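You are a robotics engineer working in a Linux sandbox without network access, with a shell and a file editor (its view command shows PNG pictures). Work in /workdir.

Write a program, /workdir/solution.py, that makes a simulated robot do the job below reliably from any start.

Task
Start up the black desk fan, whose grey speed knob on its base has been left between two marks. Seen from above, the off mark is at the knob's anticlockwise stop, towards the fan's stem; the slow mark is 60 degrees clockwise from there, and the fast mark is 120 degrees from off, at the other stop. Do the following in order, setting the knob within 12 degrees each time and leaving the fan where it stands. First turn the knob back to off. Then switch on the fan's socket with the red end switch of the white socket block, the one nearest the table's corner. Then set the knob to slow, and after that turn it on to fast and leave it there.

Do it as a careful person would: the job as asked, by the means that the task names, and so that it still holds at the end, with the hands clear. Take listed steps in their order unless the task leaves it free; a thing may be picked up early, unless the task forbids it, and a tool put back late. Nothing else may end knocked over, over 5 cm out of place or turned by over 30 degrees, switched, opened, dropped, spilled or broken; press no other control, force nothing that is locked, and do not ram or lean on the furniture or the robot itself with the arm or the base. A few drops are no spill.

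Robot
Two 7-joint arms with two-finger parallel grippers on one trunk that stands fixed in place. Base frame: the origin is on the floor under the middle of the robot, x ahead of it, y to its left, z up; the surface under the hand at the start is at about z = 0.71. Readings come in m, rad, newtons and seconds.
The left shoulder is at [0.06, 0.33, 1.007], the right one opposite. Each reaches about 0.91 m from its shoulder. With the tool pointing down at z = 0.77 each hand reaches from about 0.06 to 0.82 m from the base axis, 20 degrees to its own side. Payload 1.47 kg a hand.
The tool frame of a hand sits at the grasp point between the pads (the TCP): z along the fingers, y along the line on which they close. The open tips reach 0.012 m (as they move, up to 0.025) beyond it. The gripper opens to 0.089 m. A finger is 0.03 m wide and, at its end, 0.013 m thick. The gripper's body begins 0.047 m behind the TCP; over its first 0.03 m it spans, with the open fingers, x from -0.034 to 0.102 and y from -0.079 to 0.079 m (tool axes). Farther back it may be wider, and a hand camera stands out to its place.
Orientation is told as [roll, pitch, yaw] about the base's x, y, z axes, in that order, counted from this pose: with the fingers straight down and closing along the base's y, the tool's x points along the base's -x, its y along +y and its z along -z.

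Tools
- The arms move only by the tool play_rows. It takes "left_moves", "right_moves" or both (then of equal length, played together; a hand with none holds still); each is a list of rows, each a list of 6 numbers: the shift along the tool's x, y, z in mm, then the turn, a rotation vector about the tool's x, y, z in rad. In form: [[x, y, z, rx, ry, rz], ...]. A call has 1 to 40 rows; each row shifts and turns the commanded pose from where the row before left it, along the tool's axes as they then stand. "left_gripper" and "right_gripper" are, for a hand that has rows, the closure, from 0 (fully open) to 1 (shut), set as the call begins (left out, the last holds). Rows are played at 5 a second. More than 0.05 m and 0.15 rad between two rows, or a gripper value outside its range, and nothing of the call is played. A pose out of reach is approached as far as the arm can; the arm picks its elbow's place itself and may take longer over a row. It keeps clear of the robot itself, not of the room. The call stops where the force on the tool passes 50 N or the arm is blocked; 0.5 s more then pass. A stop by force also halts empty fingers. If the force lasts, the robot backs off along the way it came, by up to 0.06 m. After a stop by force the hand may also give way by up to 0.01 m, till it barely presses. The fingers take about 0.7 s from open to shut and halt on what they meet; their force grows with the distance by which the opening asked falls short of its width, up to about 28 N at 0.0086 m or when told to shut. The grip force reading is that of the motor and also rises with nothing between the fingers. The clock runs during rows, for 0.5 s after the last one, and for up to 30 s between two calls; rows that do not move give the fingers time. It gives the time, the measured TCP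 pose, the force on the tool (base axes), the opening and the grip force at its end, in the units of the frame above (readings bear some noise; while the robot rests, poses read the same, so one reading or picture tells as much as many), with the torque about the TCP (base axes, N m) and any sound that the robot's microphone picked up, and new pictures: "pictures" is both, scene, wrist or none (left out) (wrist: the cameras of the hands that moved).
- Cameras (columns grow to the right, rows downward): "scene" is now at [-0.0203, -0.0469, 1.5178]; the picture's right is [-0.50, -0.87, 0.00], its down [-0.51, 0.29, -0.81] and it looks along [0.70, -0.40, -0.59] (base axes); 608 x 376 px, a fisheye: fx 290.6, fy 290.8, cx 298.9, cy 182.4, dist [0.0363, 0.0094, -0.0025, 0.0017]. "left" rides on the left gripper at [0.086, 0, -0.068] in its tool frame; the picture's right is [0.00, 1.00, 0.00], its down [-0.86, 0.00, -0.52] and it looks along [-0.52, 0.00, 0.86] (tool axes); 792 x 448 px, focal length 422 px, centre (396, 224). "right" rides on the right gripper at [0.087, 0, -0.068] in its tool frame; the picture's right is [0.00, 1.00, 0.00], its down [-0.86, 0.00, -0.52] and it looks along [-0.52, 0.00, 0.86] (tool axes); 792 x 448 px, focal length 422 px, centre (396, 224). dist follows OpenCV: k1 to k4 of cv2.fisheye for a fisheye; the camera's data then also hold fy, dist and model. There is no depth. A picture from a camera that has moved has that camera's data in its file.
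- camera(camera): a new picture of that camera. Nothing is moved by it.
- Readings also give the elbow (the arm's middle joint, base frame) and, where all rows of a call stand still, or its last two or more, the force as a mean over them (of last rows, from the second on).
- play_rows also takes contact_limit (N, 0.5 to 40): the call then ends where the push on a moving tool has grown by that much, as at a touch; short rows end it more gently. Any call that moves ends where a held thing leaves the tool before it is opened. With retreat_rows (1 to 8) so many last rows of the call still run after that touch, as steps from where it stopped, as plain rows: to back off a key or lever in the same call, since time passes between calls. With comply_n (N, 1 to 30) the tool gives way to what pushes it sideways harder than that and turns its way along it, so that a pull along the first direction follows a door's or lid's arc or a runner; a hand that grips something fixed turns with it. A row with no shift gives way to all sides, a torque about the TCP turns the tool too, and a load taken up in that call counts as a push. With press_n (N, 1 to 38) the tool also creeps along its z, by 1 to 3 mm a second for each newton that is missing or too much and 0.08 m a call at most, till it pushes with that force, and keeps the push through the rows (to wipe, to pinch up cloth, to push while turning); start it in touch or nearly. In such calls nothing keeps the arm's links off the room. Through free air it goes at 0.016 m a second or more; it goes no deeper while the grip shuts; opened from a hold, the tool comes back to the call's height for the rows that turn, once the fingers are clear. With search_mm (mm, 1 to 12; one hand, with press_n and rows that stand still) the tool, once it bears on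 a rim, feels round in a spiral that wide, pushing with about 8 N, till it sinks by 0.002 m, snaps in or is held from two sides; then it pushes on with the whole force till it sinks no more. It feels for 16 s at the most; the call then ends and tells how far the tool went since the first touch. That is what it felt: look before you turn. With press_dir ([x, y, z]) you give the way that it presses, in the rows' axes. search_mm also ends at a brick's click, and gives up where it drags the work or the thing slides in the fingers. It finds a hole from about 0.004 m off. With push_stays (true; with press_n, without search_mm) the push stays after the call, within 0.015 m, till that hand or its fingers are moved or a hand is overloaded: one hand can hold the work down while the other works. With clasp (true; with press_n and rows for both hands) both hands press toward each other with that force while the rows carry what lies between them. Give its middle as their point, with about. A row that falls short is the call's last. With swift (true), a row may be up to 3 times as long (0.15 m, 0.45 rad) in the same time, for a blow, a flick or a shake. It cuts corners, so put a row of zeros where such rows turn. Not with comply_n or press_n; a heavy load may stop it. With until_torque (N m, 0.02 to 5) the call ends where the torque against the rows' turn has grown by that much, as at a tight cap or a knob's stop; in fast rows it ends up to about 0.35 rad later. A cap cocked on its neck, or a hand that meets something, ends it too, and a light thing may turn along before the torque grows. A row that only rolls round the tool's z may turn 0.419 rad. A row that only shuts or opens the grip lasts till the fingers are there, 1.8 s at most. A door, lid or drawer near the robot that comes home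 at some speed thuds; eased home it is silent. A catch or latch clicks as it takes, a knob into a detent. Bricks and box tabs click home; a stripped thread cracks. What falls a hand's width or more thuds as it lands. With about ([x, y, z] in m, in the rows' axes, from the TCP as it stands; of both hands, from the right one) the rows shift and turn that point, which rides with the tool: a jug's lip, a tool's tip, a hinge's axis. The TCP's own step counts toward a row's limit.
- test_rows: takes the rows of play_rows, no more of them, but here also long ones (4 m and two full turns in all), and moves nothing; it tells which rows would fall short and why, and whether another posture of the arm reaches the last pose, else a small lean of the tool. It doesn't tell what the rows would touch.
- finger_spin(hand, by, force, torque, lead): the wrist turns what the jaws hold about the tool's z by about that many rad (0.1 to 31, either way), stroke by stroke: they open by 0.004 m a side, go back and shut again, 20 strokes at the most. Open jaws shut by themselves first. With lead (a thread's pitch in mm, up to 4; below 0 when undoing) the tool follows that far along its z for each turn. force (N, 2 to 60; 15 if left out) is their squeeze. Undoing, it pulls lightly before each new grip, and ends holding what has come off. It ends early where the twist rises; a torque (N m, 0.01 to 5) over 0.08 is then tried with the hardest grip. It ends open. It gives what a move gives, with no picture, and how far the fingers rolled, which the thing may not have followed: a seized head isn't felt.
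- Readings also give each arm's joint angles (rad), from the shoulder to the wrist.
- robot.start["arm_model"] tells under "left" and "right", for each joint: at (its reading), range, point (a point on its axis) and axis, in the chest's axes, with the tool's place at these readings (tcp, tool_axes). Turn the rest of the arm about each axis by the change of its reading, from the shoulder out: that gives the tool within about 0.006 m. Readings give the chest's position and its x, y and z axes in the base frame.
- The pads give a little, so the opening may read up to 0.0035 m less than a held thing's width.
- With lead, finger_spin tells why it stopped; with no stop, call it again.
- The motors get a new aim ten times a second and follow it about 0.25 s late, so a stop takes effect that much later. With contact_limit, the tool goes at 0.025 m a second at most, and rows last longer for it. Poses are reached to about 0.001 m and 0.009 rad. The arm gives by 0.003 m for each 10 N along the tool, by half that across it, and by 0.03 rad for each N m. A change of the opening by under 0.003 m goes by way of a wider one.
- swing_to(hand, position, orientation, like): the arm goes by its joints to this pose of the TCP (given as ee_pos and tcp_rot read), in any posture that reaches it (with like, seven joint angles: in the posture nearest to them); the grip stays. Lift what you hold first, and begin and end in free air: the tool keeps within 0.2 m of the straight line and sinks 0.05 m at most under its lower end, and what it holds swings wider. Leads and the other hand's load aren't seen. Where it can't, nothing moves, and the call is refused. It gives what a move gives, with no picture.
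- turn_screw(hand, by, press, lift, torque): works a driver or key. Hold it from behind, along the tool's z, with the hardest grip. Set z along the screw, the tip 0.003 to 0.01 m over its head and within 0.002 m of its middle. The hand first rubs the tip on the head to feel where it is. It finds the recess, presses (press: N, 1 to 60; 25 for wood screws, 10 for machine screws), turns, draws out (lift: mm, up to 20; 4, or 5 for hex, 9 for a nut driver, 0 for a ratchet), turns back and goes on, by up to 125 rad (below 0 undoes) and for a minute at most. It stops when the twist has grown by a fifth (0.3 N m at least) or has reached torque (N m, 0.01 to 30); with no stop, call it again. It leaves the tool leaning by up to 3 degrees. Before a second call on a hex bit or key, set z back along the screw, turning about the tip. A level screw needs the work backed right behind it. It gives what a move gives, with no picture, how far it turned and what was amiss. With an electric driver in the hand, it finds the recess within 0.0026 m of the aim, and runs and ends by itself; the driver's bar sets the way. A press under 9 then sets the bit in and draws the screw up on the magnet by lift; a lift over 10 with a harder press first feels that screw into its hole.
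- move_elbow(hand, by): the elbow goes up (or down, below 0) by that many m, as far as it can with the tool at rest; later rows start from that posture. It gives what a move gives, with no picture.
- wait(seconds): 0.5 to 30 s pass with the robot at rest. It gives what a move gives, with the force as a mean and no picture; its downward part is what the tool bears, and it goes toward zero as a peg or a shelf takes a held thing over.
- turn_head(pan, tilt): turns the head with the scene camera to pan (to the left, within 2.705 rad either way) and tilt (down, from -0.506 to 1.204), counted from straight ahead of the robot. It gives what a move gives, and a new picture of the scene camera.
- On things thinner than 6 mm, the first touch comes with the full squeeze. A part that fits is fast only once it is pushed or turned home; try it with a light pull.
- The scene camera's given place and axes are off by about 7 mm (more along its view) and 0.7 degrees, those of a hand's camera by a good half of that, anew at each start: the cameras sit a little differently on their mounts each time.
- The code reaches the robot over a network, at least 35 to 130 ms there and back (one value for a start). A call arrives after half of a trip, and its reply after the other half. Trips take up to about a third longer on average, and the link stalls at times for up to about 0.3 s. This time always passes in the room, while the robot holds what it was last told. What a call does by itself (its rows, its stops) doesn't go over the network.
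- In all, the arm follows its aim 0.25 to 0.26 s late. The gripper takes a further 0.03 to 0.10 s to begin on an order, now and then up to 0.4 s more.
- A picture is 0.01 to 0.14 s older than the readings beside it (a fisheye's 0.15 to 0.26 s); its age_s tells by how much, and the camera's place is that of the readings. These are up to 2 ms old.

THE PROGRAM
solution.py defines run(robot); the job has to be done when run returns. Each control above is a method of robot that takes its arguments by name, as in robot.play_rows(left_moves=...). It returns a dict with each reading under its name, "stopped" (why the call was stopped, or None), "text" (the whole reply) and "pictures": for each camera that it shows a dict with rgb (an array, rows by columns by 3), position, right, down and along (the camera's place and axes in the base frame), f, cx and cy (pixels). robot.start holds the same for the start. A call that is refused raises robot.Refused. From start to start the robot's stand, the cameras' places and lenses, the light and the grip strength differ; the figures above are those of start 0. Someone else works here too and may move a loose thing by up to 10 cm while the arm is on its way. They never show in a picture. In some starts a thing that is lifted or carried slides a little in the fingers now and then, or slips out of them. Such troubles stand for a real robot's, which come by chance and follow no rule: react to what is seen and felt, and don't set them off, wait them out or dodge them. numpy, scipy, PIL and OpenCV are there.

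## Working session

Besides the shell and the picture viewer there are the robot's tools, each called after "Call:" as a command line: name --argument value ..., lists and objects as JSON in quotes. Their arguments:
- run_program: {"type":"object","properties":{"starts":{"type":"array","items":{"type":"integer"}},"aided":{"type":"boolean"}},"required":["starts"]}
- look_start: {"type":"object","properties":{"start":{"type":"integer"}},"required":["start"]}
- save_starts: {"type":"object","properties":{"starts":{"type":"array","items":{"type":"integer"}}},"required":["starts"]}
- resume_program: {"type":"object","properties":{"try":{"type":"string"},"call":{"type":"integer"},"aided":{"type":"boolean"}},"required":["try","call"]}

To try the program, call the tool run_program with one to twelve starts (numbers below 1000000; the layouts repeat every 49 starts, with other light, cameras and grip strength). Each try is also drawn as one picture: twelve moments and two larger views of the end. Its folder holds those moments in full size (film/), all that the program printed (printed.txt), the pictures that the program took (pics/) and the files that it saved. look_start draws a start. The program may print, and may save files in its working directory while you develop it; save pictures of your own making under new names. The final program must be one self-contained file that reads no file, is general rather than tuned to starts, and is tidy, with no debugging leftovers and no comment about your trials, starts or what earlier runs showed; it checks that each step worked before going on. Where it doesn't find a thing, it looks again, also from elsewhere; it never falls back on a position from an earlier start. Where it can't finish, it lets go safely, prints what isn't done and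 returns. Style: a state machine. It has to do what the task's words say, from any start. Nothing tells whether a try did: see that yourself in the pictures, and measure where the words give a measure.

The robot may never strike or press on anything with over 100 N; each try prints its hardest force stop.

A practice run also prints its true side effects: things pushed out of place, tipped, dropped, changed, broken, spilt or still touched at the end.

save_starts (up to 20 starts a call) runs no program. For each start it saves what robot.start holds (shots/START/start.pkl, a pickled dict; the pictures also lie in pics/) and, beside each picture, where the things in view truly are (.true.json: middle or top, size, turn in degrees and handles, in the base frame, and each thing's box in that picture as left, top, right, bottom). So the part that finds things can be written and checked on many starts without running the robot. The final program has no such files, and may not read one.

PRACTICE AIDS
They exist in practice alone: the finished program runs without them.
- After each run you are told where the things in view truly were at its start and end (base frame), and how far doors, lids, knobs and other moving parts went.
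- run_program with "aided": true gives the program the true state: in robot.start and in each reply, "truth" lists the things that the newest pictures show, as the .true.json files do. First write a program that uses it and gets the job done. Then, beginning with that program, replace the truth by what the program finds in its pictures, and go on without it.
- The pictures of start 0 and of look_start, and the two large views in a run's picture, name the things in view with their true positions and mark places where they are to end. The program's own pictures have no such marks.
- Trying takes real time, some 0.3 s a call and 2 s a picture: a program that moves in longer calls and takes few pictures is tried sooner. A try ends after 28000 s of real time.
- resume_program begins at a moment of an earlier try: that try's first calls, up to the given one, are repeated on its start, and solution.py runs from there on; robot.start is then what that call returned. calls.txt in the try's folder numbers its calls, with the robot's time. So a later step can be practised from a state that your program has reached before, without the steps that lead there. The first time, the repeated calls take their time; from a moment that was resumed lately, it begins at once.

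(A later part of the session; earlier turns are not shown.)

Call:
run_program --starts '[0,1,2,8,16,27]' --aided true

```text
start 0: the program ran to its end; ended at 119 s after 75 calls; force stops 0; side effects: none; picture: runs/010_start0/film.png
truly, at the start (base frame, m): desk fan speed dial middle [0.78, 0.055, 0.757], turned to 30.0 degrees (shut 0.0, open 120.0); fourth socket switch middle [0.345, 0.05, 0.75], turned to -10.0 degrees (shut -10.0, open 10.0); glue gun plug middle [0.415, -0.13, 0.758], turned 90.0 degrees; laptop adapter plug middle [0.415, -0.04, 0.758], turned 90.0 degrees; soldering iron plug middle [0.415, -0.22, 0.758], turned 90.0 degrees; desk fan plug middle [0.415, 0.05, 0.758], turned 90.0 degrees; second socket switch middle [0.345, -0.13, 0.75], turned to -10.0 degrees (shut -10.0, open 10.0); third socket switch middle [0.345, -0.04, 0.75], turned to -10.0 degrees (shut -10.0, open 10.0); first socket switch middle [0.345, -0.22, 0.75], turned to -10.0 degrees (shut -10.0, open 10.0); desk fan cord middle [0.623, -0.03, 0.749]; desk fan vanes middle [0.78, 0.027, 0.975], turned to 0.3 degrees (shut 0.0, open 180.0); desk fan middle [0.78, -0.015, 0.909], turned 180.0 degrees
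truly, at the end (base frame, m): desk fan speed dial middle [0.78, 0.055, 0.757], turned to 91.3 degrees (shut 0.0, open 120.0); fourth socket switch middle [0.343, 0.05, 0.75], turned to 10.0 degrees (shut -10.0, open 10.0); desk fan vanes middle [0.78, 0.027, 0.975], turned to 75563.0 degrees (shut 0.0, open 180.0); desk fan middle [0.78, -0.015, 0.909], turned -180.0 degrees; desk fan cord middle [0.623, -0.03, 0.749]; desk fan plug middle [0.415, 0.05, 0.758], turned 90.0 degrees; soldering iron plug middle [0.415, -0.22, 0.758], turned 90.0 degrees; first socket switch middle [0.345, -0.22, 0.75], turned to -10.0 degrees (shut -10.0, open 10.0); laptop adapter plug middle [0.415, -0.04, 0.758], turned 90.0 degrees; glue gun plug middle [0.415, -0.13, 0.758], turned 90.0 degrees; second socket switch middle [0.345, -0.13, 0.75], turned to -10.0 degrees (shut -10.0, open 10.0); glue gun cord middle [0.456, -0.547, 0.717]; parts bin middle [0.82, -0.19, 0.772], turned 90.0 degrees; third socket switch middle [0.345, -0.04, 0.75], turned to -10.0 degrees (shut -10.0, open 10.0); pen pot middle [1.04, 0.05, 0.759], turned 90.0 degrees; solder reel middle [0.6, -0.45, 0.724], turned 90.0 degrees
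truly, parts that move: desk fan speed dial turns from 0 (shut) to 120 (open) degrees: 30 at the start, 0.4 to 91.3 on the way, 91.3 at the end; fourth socket switch turns from -10 (shut) to 10 (open) degrees: -10 at the start, -10 to 10 on the way, 10 at the end; second socket switch turns from -10 (shut) to 10 (open) degrees: -10 at the start, -10 to -10 on the way, -10 at the end; third socket switch turns from -10 (shut) to 10 (open) degrees: -10 at the start, -10 to -10 on the way, -10 at the end; first socket switch turns from -10 (shut) to 10 (open) degrees: -10 at the start, -10 to -10 on the way, -10 at the end; desk fan vanes turns from 0 (shut) to 180 (open) degrees: 0.3 at the start, 0.3 to 75563 on the way, 75563 at the end

start 1: the program ran to its end; ended at 121 s after 75 calls; force stops 0; side effects: none; picture: runs/010_start1/film.png
truly, at the start (base frame, m): desk fan speed dial middle [0.78, -0.044, 0.757], turned to 30.0 degrees (shut 0.0, open 120.0); fourth socket switch middle [0.345, -0.05, 0.75], turned to -10.0 degrees (shut -10.0, open 10.0); laptop adapter plug middle [0.415, -0.14, 0.758], turned 90.0 degrees; glue gun plug middle [0.415, -0.23, 0.758], turned 90.0 degrees; desk fan plug middle [0.415, -0.05, 0.758], turned 90.0 degrees; third socket switch middle [0.345, -0.14, 0.75], turned to -10.0 degrees (shut -10.0, open 10.0); second socket switch middle [0.345, -0.23, 0.75], turned to -10.0 degrees (shut -10.0, open 10.0); soldering iron plug middle [0.415, -0.32, 0.758], turned 90.0 degrees; first socket switch middle [0.345, -0.32, 0.75], turned to -10.0 degrees (shut -10.0, open 10.0); desk fan cord middle [0.623, -0.13, 0.749]; desk fan vanes middle [0.78, -0.073, 0.975], turned to 0.3 degrees (shut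 0.0, open 180.0); desk fan middle [0.78, -0.115, 0.909], turned 180.0 degrees
truly, at the end (base frame, m): desk fan speed dial middle [0.78, -0.044, 0.757], turned to 108.0 degrees (shut 0.0, open 120.0); fourth socket switch middle [0.343, -0.05, 0.75], turned to 10.0 degrees (shut -10.0, open 10.0); desk fan vanes middle [0.78, -0.073, 0.975], turned to 123796.5 degrees (shut 0.0, open 180.0); desk fan middle [0.78, -0.115, 0.909], turned 180.0 degrees; desk fan cord middle [0.623, -0.13, 0.749]; soldering iron plug middle [0.415, -0.32, 0.758], turned 90.0 degrees; first socket switch middle [0.345, -0.32, 0.75], turned to -10.0 degrees (shut -10.0, open 10.0); glue gun plug middle [0.415, -0.23, 0.758], turned 90.0 degrees; desk fan plug middle [0.415, -0.05, 0.758], turned 90.0 degrees; second socket switch middle [0.345, -0.23, 0.75], turned to -10.0 degrees (shut -10.0, open 10.0); laptop adapter plug middle [0.415, -0.14, 0.758], turned 90.0 degrees; third socket switch middle [0.345, -0.14, 0.75], turned to -10.0 degrees (shut -10.0, open 10.0); parts bin middle [0.82, -0.29, 0.772], turned 90.0 degrees; pen pot middle [1.04, -0.05, 0.759], turned 90.0 degrees; solder reel middle [0.6, -0.55, 0.724], turned 90.0 degrees
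truly, parts that move: desk fan speed dial turns from 0 (shut) to 120 (open) degrees: 30 at the start, 0 to 108 on the way, 108 at the end; fourth socket switch turns from -10 (shut) to 10 (open) degrees: -10 at the start, -10 to 10 on the way, 10 at the end; third socket switch turns from -10 (shut) to 10 (open) degrees: -10 at the start, -10 to -10 on the way, -10 at the end; second socket switch turns from -10 (shut) to 10 (open) degrees: -10 at the start, -10 to -10 on the way, -10 at the end; first socket switch turns from -10 (shut) to 10 (open) degrees: -10 at the start, -10 to -10 on the way, -10 at the end; desk fan vanes turns from 0 (shut) to 180 (open) degrees: 0.3 at the start, 0.3 to 123796 on the way, 123796 at the end

start 2: the program ran to its end; ended at 121 s after 75 calls; force stops 0; side effects: none; picture: runs/010_start2/film.png
truly, at the start (base frame, m): desk fan speed dial middle [0.73, 0.006, 0.757], turned to 30.0 degrees (shut 0.0, open 120.0); fourth socket switch middle [0.295, 0.0, 0.75], turned to -10.0 degrees (shut -10.0, open 10.0); glue gun plug middle [0.365, -0.18, 0.758], turned 90.0 degrees; laptop adapter plug middle [0.365, -0.09, 0.758], turned 90.0 degrees; soldering iron plug middle [0.365, -0.27, 0.758], turned 90.0 degrees; desk fan vanes middle [0.73, -0.023, 0.975], turned to 0.3 degrees (shut 0.0, open 180.0); desk fan plug middle [0.365, 0.0, 0.758], turned 90.0 degrees; second socket switch middle [0.295, -0.18, 0.75], turned to -10.0 degrees (shut -10.0, open 10.0); desk fan cord middle [0.573, -0.08, 0.749]; third socket switch middle [0.295, -0.09, 0.75], turned to -10.0 degrees (shut -10.0, open 10.0); first socket switch middle [0.295, -0.27, 0.75], turned to -10.0 degrees (shut -10.0,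 open 10.0); desk fan middle [0.73, -0.065, 0.909], turned 180.0 degrees
truly, at the end (base frame, m): desk fan speed dial middle [0.73, 0.006, 0.757], turned to 89.7 degrees (shut 0.0, open 120.0); fourth socket switch middle [0.293, 0.0, 0.75], turned to 10.0 degrees (shut -10.0, open 10.0); desk fan vanes middle [0.73, -0.023, 0.975], turned to 79249.7 degrees (shut 0.0, open 180.0); desk fan middle [0.73, -0.064, 0.909], turned -180.0 degrees; desk fan cord middle [0.573, -0.08, 0.749]; soldering iron plug middle [0.365, -0.27, 0.758], turned 90.0 degrees; desk fan plug middle [0.365, 0.0, 0.758], turned 90.0 degrees; first socket switch middle [0.295, -0.27, 0.75], turned to -10.0 degrees (shut -10.0, open 10.0); glue gun plug middle [0.365, -0.18, 0.758], turned 90.0 degrees; second socket switch middle [0.295, -0.18, 0.75], turned to -10.0 degrees (shut -10.0, open 10.0); laptop adapter plug middle [0.365, -0.09, 0.758], turned 90.0 degrees; third socket switch middle [0.295, -0.09, 0.75], turned to -10.0 degrees (shut -10.0, open 10.0); solder reel middle [0.55, -0.5, 0.724], turned 90.0 degrees; parts bin middle [0.77, -0.24, 0.772], turned 90.0 degrees; pen pot middle [0.99, 0.0, 0.759], turned 90.0 degrees; glue gun cord middle [0.406, -0.596, 0.717]
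truly, parts that move: desk fan speed dial turns from 0 (shut) to 120 (open) degrees: 30 at the start, 0.2 to 89.7 on the way, 89.7 at the end; fourth socket switch turns from -10 (shut) to 10 (open) degrees: -10 at the start, -10 to 10 on the way, 10 at the end; desk fan vanes turns from 0 (shut) to 180 (open) degrees: 0.3 at the start, 0.3 to 79249.7 on the way, 79249.7 at the end; second socket switch turns from -10 (shut) to 10 (open) degrees: -10 at the start, -10 to -10 on the way, -10 at the end; third socket switch turns from -10 (shut) to 10 (open) degrees: -10 at the start, -10 to -10 on the way, -10 at the end; first socket switch turns from -10 (shut) to 10 (open) degrees: -10 at the start, -10 to -10 on the way, -10 at the end

start 8: the program ran to its end; ended at 116 s after 75 calls; force stops 0; side effects: none; picture: runs/010_start8/film.png
truly, at the start (base frame, m): desk fan speed dial middle [0.83, 0.005, 0.757], turned to 30.0 degrees (shut 0.0, open 120.0); fourth socket switch middle [0.395, 0.0, 0.75], turned to -10.0 degrees (shut -10.0, open 10.0); laptop adapter plug middle [0.465, -0.09, 0.758], turned 90.0 degrees; glue gun plug middle [0.465, -0.18, 0.758], turned 90.0 degrees; third socket switch middle [0.395, -0.09, 0.75], turned to -10.0 degrees (shut -10.0, open 10.0); second socket switch middle [0.395, -0.18, 0.75], turned to -10.0 degrees (shut -10.0, open 10.0); desk fan plug middle [0.465, 0.0, 0.758], turned 90.0 degrees; soldering iron plug middle [0.465, -0.27, 0.758], turned 90.0 degrees; first socket switch middle [0.395, -0.27, 0.75], turned to -10.0 degrees (shut -10.0, open 10.0)
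truly, at the end (base frame, m): desk fan speed dial middle [0.83, 0.005, 0.757], turned to 100.6 degrees (shut 0.0, open 120.0); fourth socket switch middle [0.393, 0.0, 0.75], turned to 10.0 degrees (shut -10.0, open 10.0); desk fan vanes middle [0.83, -0.023, 0.975], turned to 90797.5 degrees (shut 0.0, open 180.0); desk fan middle [0.83, -0.065, 0.909], turned -180.0 degrees; desk fan cord middle [0.673, -0.08, 0.749]; soldering iron plug middle [0.465, -0.27, 0.758], turned 90.0 degrees; first socket switch middle [0.395, -0.27, 0.75], turned to -10.0 degrees (shut -10.0, open 10.0); desk fan plug middle [0.465, 0.0, 0.758], turned 90.0 degrees; glue gun plug middle [0.465, -0.18, 0.758], turned 90.0 degrees; second socket switch middle [0.395, -0.18, 0.75], turned to -10.0 degrees (shut -10.0, open 10.0); laptop adapter plug middle [0.465, -0.09, 0.758], turned 90.0 degrees; third socket switch middle [0.395, -0.09, 0.75], turned to -10.0 degrees (shut -10.0, open 10.0); parts bin middle [0.87, -0.24, 0.772], turned 90.0 degrees; pen pot middle [1.09, 0.0, 0.759], turned 90.0 degrees; glue gun cord middle [0.506, -0.597, 0.717]
truly, parts that move: desk fan speed dial turns from 0 (shut) to 120 (open) degrees: 30 at the start, 0.1 to 100.7 on the way, 100.6 at the end; fourth socket switch turns from -10 (shut) to 10 (open) degrees: -10 at the start, -10 to 10 on the way, 10 at the end; third socket switch turns from -10 (shut) to 10 (open) degrees: -10 at the start, -10 to -10 on the way, -10 at the end; second socket switch turns from -10 (shut) to 10 (open) degrees: -10 at the start, -10 to -10 on the way, -10 at the end; first socket switch turns from -10 (shut) to 10 (open) degrees: -10 at the start, -10 to -10 on the way, -10 at the end; desk fan vanes turns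 from 0 (shut) to 180 (open) degrees: 0.3 at the start, 0.3 to 90797.5 on the way, 90797.5 at the end

start 16: the program ran to its end; ended at 123 s after 75 calls; force stops 0; side effects: none; picture: runs/010_start16/film.png
truly, at the start (base frame, m): desk fan speed dial middle [0.78, -0.044, 0.757], turned to 30.0 degrees (shut 0.0, open 120.0); fourth socket switch middle [0.345, -0.05, 0.75], turned to -10.0 degrees (shut -10.0, open 10.0); desk fan plug middle [0.415, -0.05, 0.758], turned 90.0 degrees; glue gun plug middle [0.415, -0.23, 0.758], turned 90.0 degrees; soldering iron plug middle [0.415, -0.32, 0.758], turned 90.0 degrees; laptop adapter plug middle [0.415, -0.14, 0.758], turned 90.0 degrees; second socket switch middle [0.345, -0.23, 0.75], turned to -10.0 degrees (shut -10.0, open 10.0); first socket switch middle [0.345, -0.32, 0.75], turned to -10.0 degrees (shut -10.0, open 10.0); third socket switch middle [0.345, -0.14, 0.75], turned to -10.0 degrees (shut -10.0, open 10.0); desk fan vanes middle [0.78, -0.073, 0.975], turned to 0.3 degrees (shut 0.0, open 180.0); desk fan cord middle [0.623, -0.13, 0.749]; desk fan middle [0.78, -0.115, 0.909], turned 180.0 degrees
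truly, at the end (base frame, m): desk fan speed dial middle [0.78, -0.044, 0.757], turned to 109.9 degrees (shut 0.0, open 120.0); fourth socket switch middle [0.343, -0.05, 0.75], turned to 10.0 degrees (shut -10.0, open 10.0); desk fan vanes middle [0.78, -0.073, 0.975], turned to 88175.1 degrees (shut 0.0, open 180.0); desk fan middle [0.78, -0.115, 0.909], turned -180.0 degrees; desk fan cord middle [0.623, -0.13, 0.749]; soldering iron plug middle [0.415, -0.32, 0.758], turned 90.0 degrees; first socket switch middle [0.345, -0.32, 0.75], turned to -10.0 degrees (shut -10.0, open 10.0); glue gun plug middle [0.415, -0.23, 0.758], turned 90.0 degrees; desk fan plug middle [0.415, -0.05, 0.758], turned 90.0 degrees; second socket switch middle [0.345, -0.23, 0.75], turned to -10.0 degrees (shut -10.0, open 10.0); laptop adapter plug middle [0.415, -0.14, 0.758], turned 90.0 degrees; third socket switch middle [0.345, -0.14, 0.75], turned to -10.0 degrees (shut -10.0, open 10.0); parts bin middle [0.82, -0.29, 0.772], turned 90.0 degrees; pen pot middle [1.04, -0.05, 0.759], turned 90.0 degrees
truly, parts that move: desk fan speed dial turns from 0 (shut) to 120 (open) degrees: 30 at the start, 0.4 to 109.9 on the way, 109.9 at the end; fourth socket switch turns from -10 (shut) to 10 (open) degrees: -10 at the start, -10 to 10 on the way, 10 at the end; second socket switch turns from -10 (shut) to 10 (open) degrees: -10 at the start, -10 to -10 on the way, -10 at the end; first socket switch turns from -10 (shut) to 10 (open) degrees: -10 at the start, -10 to -10 on the way, -10 at the end; third socket switch turns from -10 (shut) to 10 (open) degrees: -10 at the start, -10 to -10 on the way, -10 at the end; desk fan vanes turns from 0 (shut) to 180 (open) degrees: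 0.3 at the start, 0.3 to 88175.1 on the way, 88175.1 at the end

start 27: the program ran to its end; ended at 127 s after 75 calls; force stops 0; side effects: none; picture: runs/010_start27/film.png
truly, at the start (base frame, m): desk fan speed dial middle [0.83, 0.005, 0.757], turned to 30.0 degrees (shut 0.0, open 120.0); fourth socket switch middle [0.395, 0.0, 0.75], turned to -10.0 degrees (shut -10.0, open 10.0); glue gun plug middle [0.465, -0.18, 0.758], turned 90.0 degrees; second socket switch middle [0.395, -0.18, 0.75], turned to -10.0 degrees (shut -10.0, open 10.0); laptop adapter plug middle [0.465, -0.09, 0.758], turned 90.0 degrees; third socket switch middle [0.395, -0.09, 0.75], turned to -10.0 degrees (shut -10.0, open 10.0); soldering iron plug middle [0.465, -0.27, 0.758], turned 90.0 degrees; first socket switch middle [0.395, -0.27, 0.75], turned to -10.0 degrees (shut -10.0, open 10.0); desk fan plug middle [0.465, 0.0, 0.758], turned 90.0 degrees
truly, at the end (base frame, m): desk fan speed dial middle [0.83, 0.005, 0.757], turned to 120.0 degrees (shut 0.0, open 120.0); fourth socket switch middle [0.393, 0.0, 0.75], turned to 10.0 degrees (shut -10.0, open 10.0); desk fan vanes middle [0.83, -0.023, 0.975], turned to 148364.1 degrees (shut 0.0, open 180.0); desk fan middle [0.83, -0.065, 0.909], turned -180.0 degrees; desk fan cord middle [0.673, -0.08, 0.749]; soldering iron plug middle [0.465, -0.27, 0.758], turned 90.0 degrees; first socket switch middle [0.395, -0.27, 0.75], turned to -10.0 degrees (shut -10.0, open 10.0); desk fan plug middle [0.465, 0.0, 0.758], turned 90.0 degrees; glue gun plug middle [0.465, -0.18, 0.758], turned 90.0 degrees; second socket switch middle [0.395, -0.18, 0.75], turned to -10.0 degrees (shut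 -10.0, open 10.0); laptop adapter plug middle [0.465, -0.09, 0.758], turned 90.0 degrees; third socket switch middle [0.395, -0.09, 0.75], turned to -10.0 degrees (shut -10.0, open 10.0); parts bin middle [0.87, -0.24, 0.772], turned 90.0 degrees; pen pot middle [1.09, 0.0, 0.759], turned 90.0 degrees; glue gun cord middle [0.506, -0.597, 0.717]
truly, parts that move: desk fan speed dial turns from 0 (shut) to 120 (open) degrees: 30 at the start, 0.5 to 120 on the way, 120 at the end; fourth socket switch turns from -10 (shut) to 10 (open) degrees: -10 at the start, -10 to 10 on the way, 10 at the end; second socket switch turns from -10 (shut) to 10 (open) degrees: -10 at the start, -10 to -10 on the way, -10 at the end; third socket switch turns from -10 (shut) to 10 (open) degrees: -10 at the start, -10 to -10 on the way, -10 at the end; first socket switch turns from -10 (shut) to 10 (open) degrees: -10 at the start, -10 to -10 on the way, -10 at the end; desk fan vanes turns from 0 (shut) to 180 (open) degrees: 0.3 at the start, 0.3 to 148364 on the way, 148364 at the end
```

```bash
cd /workdir && ls && cat devlib.py && cat ex6.py
```

```text
cam.py
chk.py
clear.py
devlib.py
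ex1.py
ex2.py
ex3.py
ex4.py
ex5.py
ex6.py
fing.py
kin.py
mont.py
ov.py
pics
reach.py
reach2.py
runs
shots
showp.py
solution.py
start0
tab.py
v
import numpy as np,pickle,cv2
from scipy.spatial.transform import Rotation as Rot
np.set_printoptions(precision=4,suppress=True,linewidth=200)
R0=np.diag([-1.,1,-1])
def rpy2R(r): return Rot.from_euler('xyz',r).as_matrix()@R0
def R2rpy(R): return Rot.from_matrix(R@R0).as_euler('xyz')
def tilted(az,tilt,flip=False):
    a=np.radians(az);t=np.radians(tilt)
    h=np.array([np.cos(a),np.sin(a),0]);up=np.array([0,0,1.])
    z=-(h*np.sin(t)+up*np.cos(t));x=h*np.cos(t)-up*np.sin(t)
    if flip:x=-x
    return np.c_[x,np.cross(z,x),z]
class H:
    def __init__(s,robot,side='left'):
        s.r=robot;s.side=side;s.last=robot.start;s.n=0;s.log=[]
    @property
    def p(s): return np.array(s.last[s.side+'_ee_pos'])
    @property
    def R(s): return rpy2R(s.last[s.side+'_tcp_rot'])
    def rows(s,poses,step=.03,ang=.12):
        p,R=s.p,s.R;rows=[]
        for p1,R1 in poses:
            rv=Rot.from_matrix(R.T@R1).as_rotvec();d=np.array(p1)-p
            n=int(max(1,np.ceil(np.linalg.norm(d)/step),np.ceil(np.linalg.norm(rv)/ang)))
            for i in range(n):
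                rows.append([float(v) for v in np.r_[R.T@d/n*1000,rv/n]])
                R=R@Rot.from_rotvec(rv/n).as_matrix()
            p=np.array(p1)
        return rows
    def go(s,poses,step=.03,ang=.12,grip=None,tag='',**kw):
        rows=s.rows(poses,step,ang)
        if grip is not None: kw[s.side+'_gripper']=grip
        for i in range(0,len(rows),40):
            s.last=s.r.play_rows(**{s.side+'_moves':rows[i:i+40]},**kw)
            if s.last['stopped']:break
        s.show(tag,poses[-1])
        return s.last
    def show(s,tag,pose=None):
        L=s.last;k=s.side
        e=''
        if pose is not None: e='err %s %s'%(np.round((s.p-pose[0])*1000,1),np.round(np.degrees(Rot.from_matrix(s.R@pose[1].T).as_rotvec()),1))
        print(tag,'t',L['time_s'],'p',s.p,e,'F',L[k+'_ft_force'],'M',L[k+'_moment'],'gap',L[k+'_finger_gap'],L[k+'_gripper_force'],'q',L[k+'_joint angles'],'stop',L['stopped'],{a:b for a,b in L.items() if not a.startswith(('left_','right_','chest','head','time_s','text','pictures','stopped','truth'))})
    def pic(s,name,cam=None):
        r=s.r.camera(camera=cam or s.side)
        pickle.dump({'pic':r['pictures'][cam or s.side],'p':s.p,'R':s.R,'truth':r.get('truth'),'gap':s.last[s.side+'_finger_gap']},open(f'pic_{name}.pkl','wb'))
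        return r
def truth(r,name):
    t=r['truth'];t=t['things'] if isinstance(t,dict) else t
    for x in t:
        if x['name']==name:return x
def kpose(K,az,tilt=52,back=0,lift=.004):
    R=tilted(az,tilt)
    return np.array(K)+[0,0,lift]-R@np.array([.015,0,.024])-R[:,2]*back,R
def clo(gap): return float(np.clip(1-gap/.089,0,1))
def arc(K,a0,a1,step=3,**kw):
    n=max(1,int(np.ceil(abs(a1-a0)/step)))
    return [kpose(K,a,**kw) for a in np.linspace(a0,a1,n+1)[1:]]
def dial(r):
    t=truth(r,'desk fan speed dial');return t and (t['now'],t['pivot'])
class C(H):
    """keeps its own commanded pose"""
    def sync(s): s.cp,s.cR=s.p,s.R
    def rows(s,poses,step=.03,ang=.12):
        p,R=s.cp,s.cR;rows=[]
        for p1,R1 in poses:
            rv=Rot.from_matrix(R.T@R1).as_rotvec();d=np.array(p1)-p
            n=int(max(1,np.ceil(np.linalg.norm(d)/step),np.ceil(np.linalg.norm(rv)/ang)))
            for i in range(n):
                rows.append([float(v) for v in np.r_[R.T@d/n*1000,rv/n]])
                R=R@Rot.from_rotvec(rv/n).as_matrix()
            p=np.array(p1)
        s.cp,s.cR=p,R
        return rows
    def swing(s,pose,like):
        p,R=pose
        s.last=s.r.swing_to(hand=s.side,position=list(map(float,p)),orientation=list(map(float,R2rpy(R))),like=like);s.show('swing',pose);s.cp,s.cR=p,R
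    def show(s,tag,pose=None):
        L=s.last;k=s.side;e=''
        if pose is not None: e='err %s %s'%(np.round((s.p-pose[0])*1000,1),np.round(np.degrees(Rot.from_matrix(s.R@pose[1].T).as_rotvec()),1))
        print('%-8s'%tag,'t',L['time_s'],e,'F',L[k+'_ft_force'],'M',L[k+'_moment'],'gap',L[k+'_finger_gap'],L[k+'_gripper_force'],'q',np.round(L[k+'_joint angles'],2),L['stopped'] or '',{a:b for a,b in L.items() if not a.startswith(('left_','right_','chest','head','time_s','text','pictures','stopped','truth','left joints allow'))} or '', dial(L) if 'truth' in L else '')
def vpose(K,az,tilt,d,below):
    R=tilted(az,tilt);a=np.radians(31.1+below)
    ray=R@np.array([-np.sin(a),0,np.cos(a)])
    return np.array(K)+[0,0,.012]-d*ray-R@np.array([.0865,0,-.068]),R
def stage(robot,h,g):
    h.sync();g.sync()
    h.go([(np.array([.40,.36,1.05]),R0)],tag='aside');g.go([(np.array([.38,-.33,1.05]),R0)],tag='aside r')
    r=robot.turn_head(pan=0,tilt=.8);pickle.dump({'pic':r['pictures']['scene'],'truth':r['truth']},open('pic_s.pkl','wb'))
    roll=-np.radians(315);n=14
    h.last=robot.play_rows(left_moves=[[0,0,0,0,0,float(roll/n)]]*n);h.cR=tilted(135,0);h.show('spin',(h.cp,h.cR))
def turn(h,K,deg,**kw):
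    n=int(np.ceil(abs(deg)/2.5));R=h.cR;ab=R.T@(np.array(K)+[0,0,.01]-h.cp);rv=R.T@np.array([0,0,np.radians(deg)/n])
    h.last=h.r.play_rows(left_moves=[[0,0,0]+[float(v) for v in rv]]*n,about=[float(v) for v in ab],**kw)
    Q=Rot.from_rotvec([0,0,np.radians(deg)]).as_matrix();h.cp=K+Q@(h.cp-K);h.cR=Q@R
    h.show('turn %d'%deg,(h.cp,h.cR))
def run(robot):
    import builtins
    log=open('log.txt','w');globals()['print']=lambda *a,**k:builtins.print(*a,file=log,flush=True)
    h=C(robot);g=C(robot,'right')
    K=np.array(truth(robot.start,'desk fan speed dial')['pivot']);S=np.array(truth(robot.start,'fourth socket switch')['handles'][0])
    rng=np.random.default_rng(int(robot.start['left_ee_pos'][0]*1e4))
    stage(robot,h,g);h.pic('fl')
    V=vpose(K,135,15,.31,9)
    h.go([(V[0]+[-.1,.1,.05],V[1])],tag='far');h.pic('far')
    h.go([V],tag='view');h.pic('v0')
    lo=118 if K[0]>.8 else 105
    def strokes(ds,name):
        a=None
        for d in ds:
            b=lo if d>0 else lo-d
            if a is None:
                h.go([kpose(K,b,back=.14),kpose(K,b,back=.05)],grip=clo(.048),tag='pre');h.pic('p'+name)
                h.go([kpose(K,b)],tag='in',contact_limit=4)
            else: h.sync();h.go([kpose(K,a)]+arc(K,a,b),tag='back',contact_limit=4)
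            h.go([(h.cp,h.cR)]*5,grip=clo(.028),tag='grip',comply_n=1.5)
            h.sync();turn(h,K,d,comply_n=1.5);a=b+d
            h.go([(h.cp,h.cR)],grip=clo(.048),tag='open')
        h.sync();h.go([kpose(K,a,back=.14)],tag='out');h.go([V],grip=0,tag='view');h.pic('v'+name)
    strokes([15,14],'1')
    g.pic('fr')
    for n in 'ab':
        g.go([(S+[.03,0,.15],R0)],tag='over');g.pic('s0'+n)
        g.go([(S+[-.05,0,.08],R0)],tag='side');g.pic('s1'+n)
        if n=='b':break
        g.go([(S+[-.015,0,.025+.015],R0)],grip=1,tag='above')
        g.go([(S+[-.015,0,.025-.012],R0)],step=.001,tag='press',contact_limit=4);g.sync()
        print(truth(g.last,'fourth socket switch')['now'],g.p-S)
        g.go([(g.p+[0,0,.05],R0)],tag='up')
        g.go([(g.cp,R0)],grip=0,tag='open')
    g.go([(np.array([.38,-.33,1.05]),R0)],tag='aside r')
    strokes([-int(rng.integers(12,22))]*2,'2')
    strokes([-20,-20],'3')
    strokes([-16,-16],'4')
```

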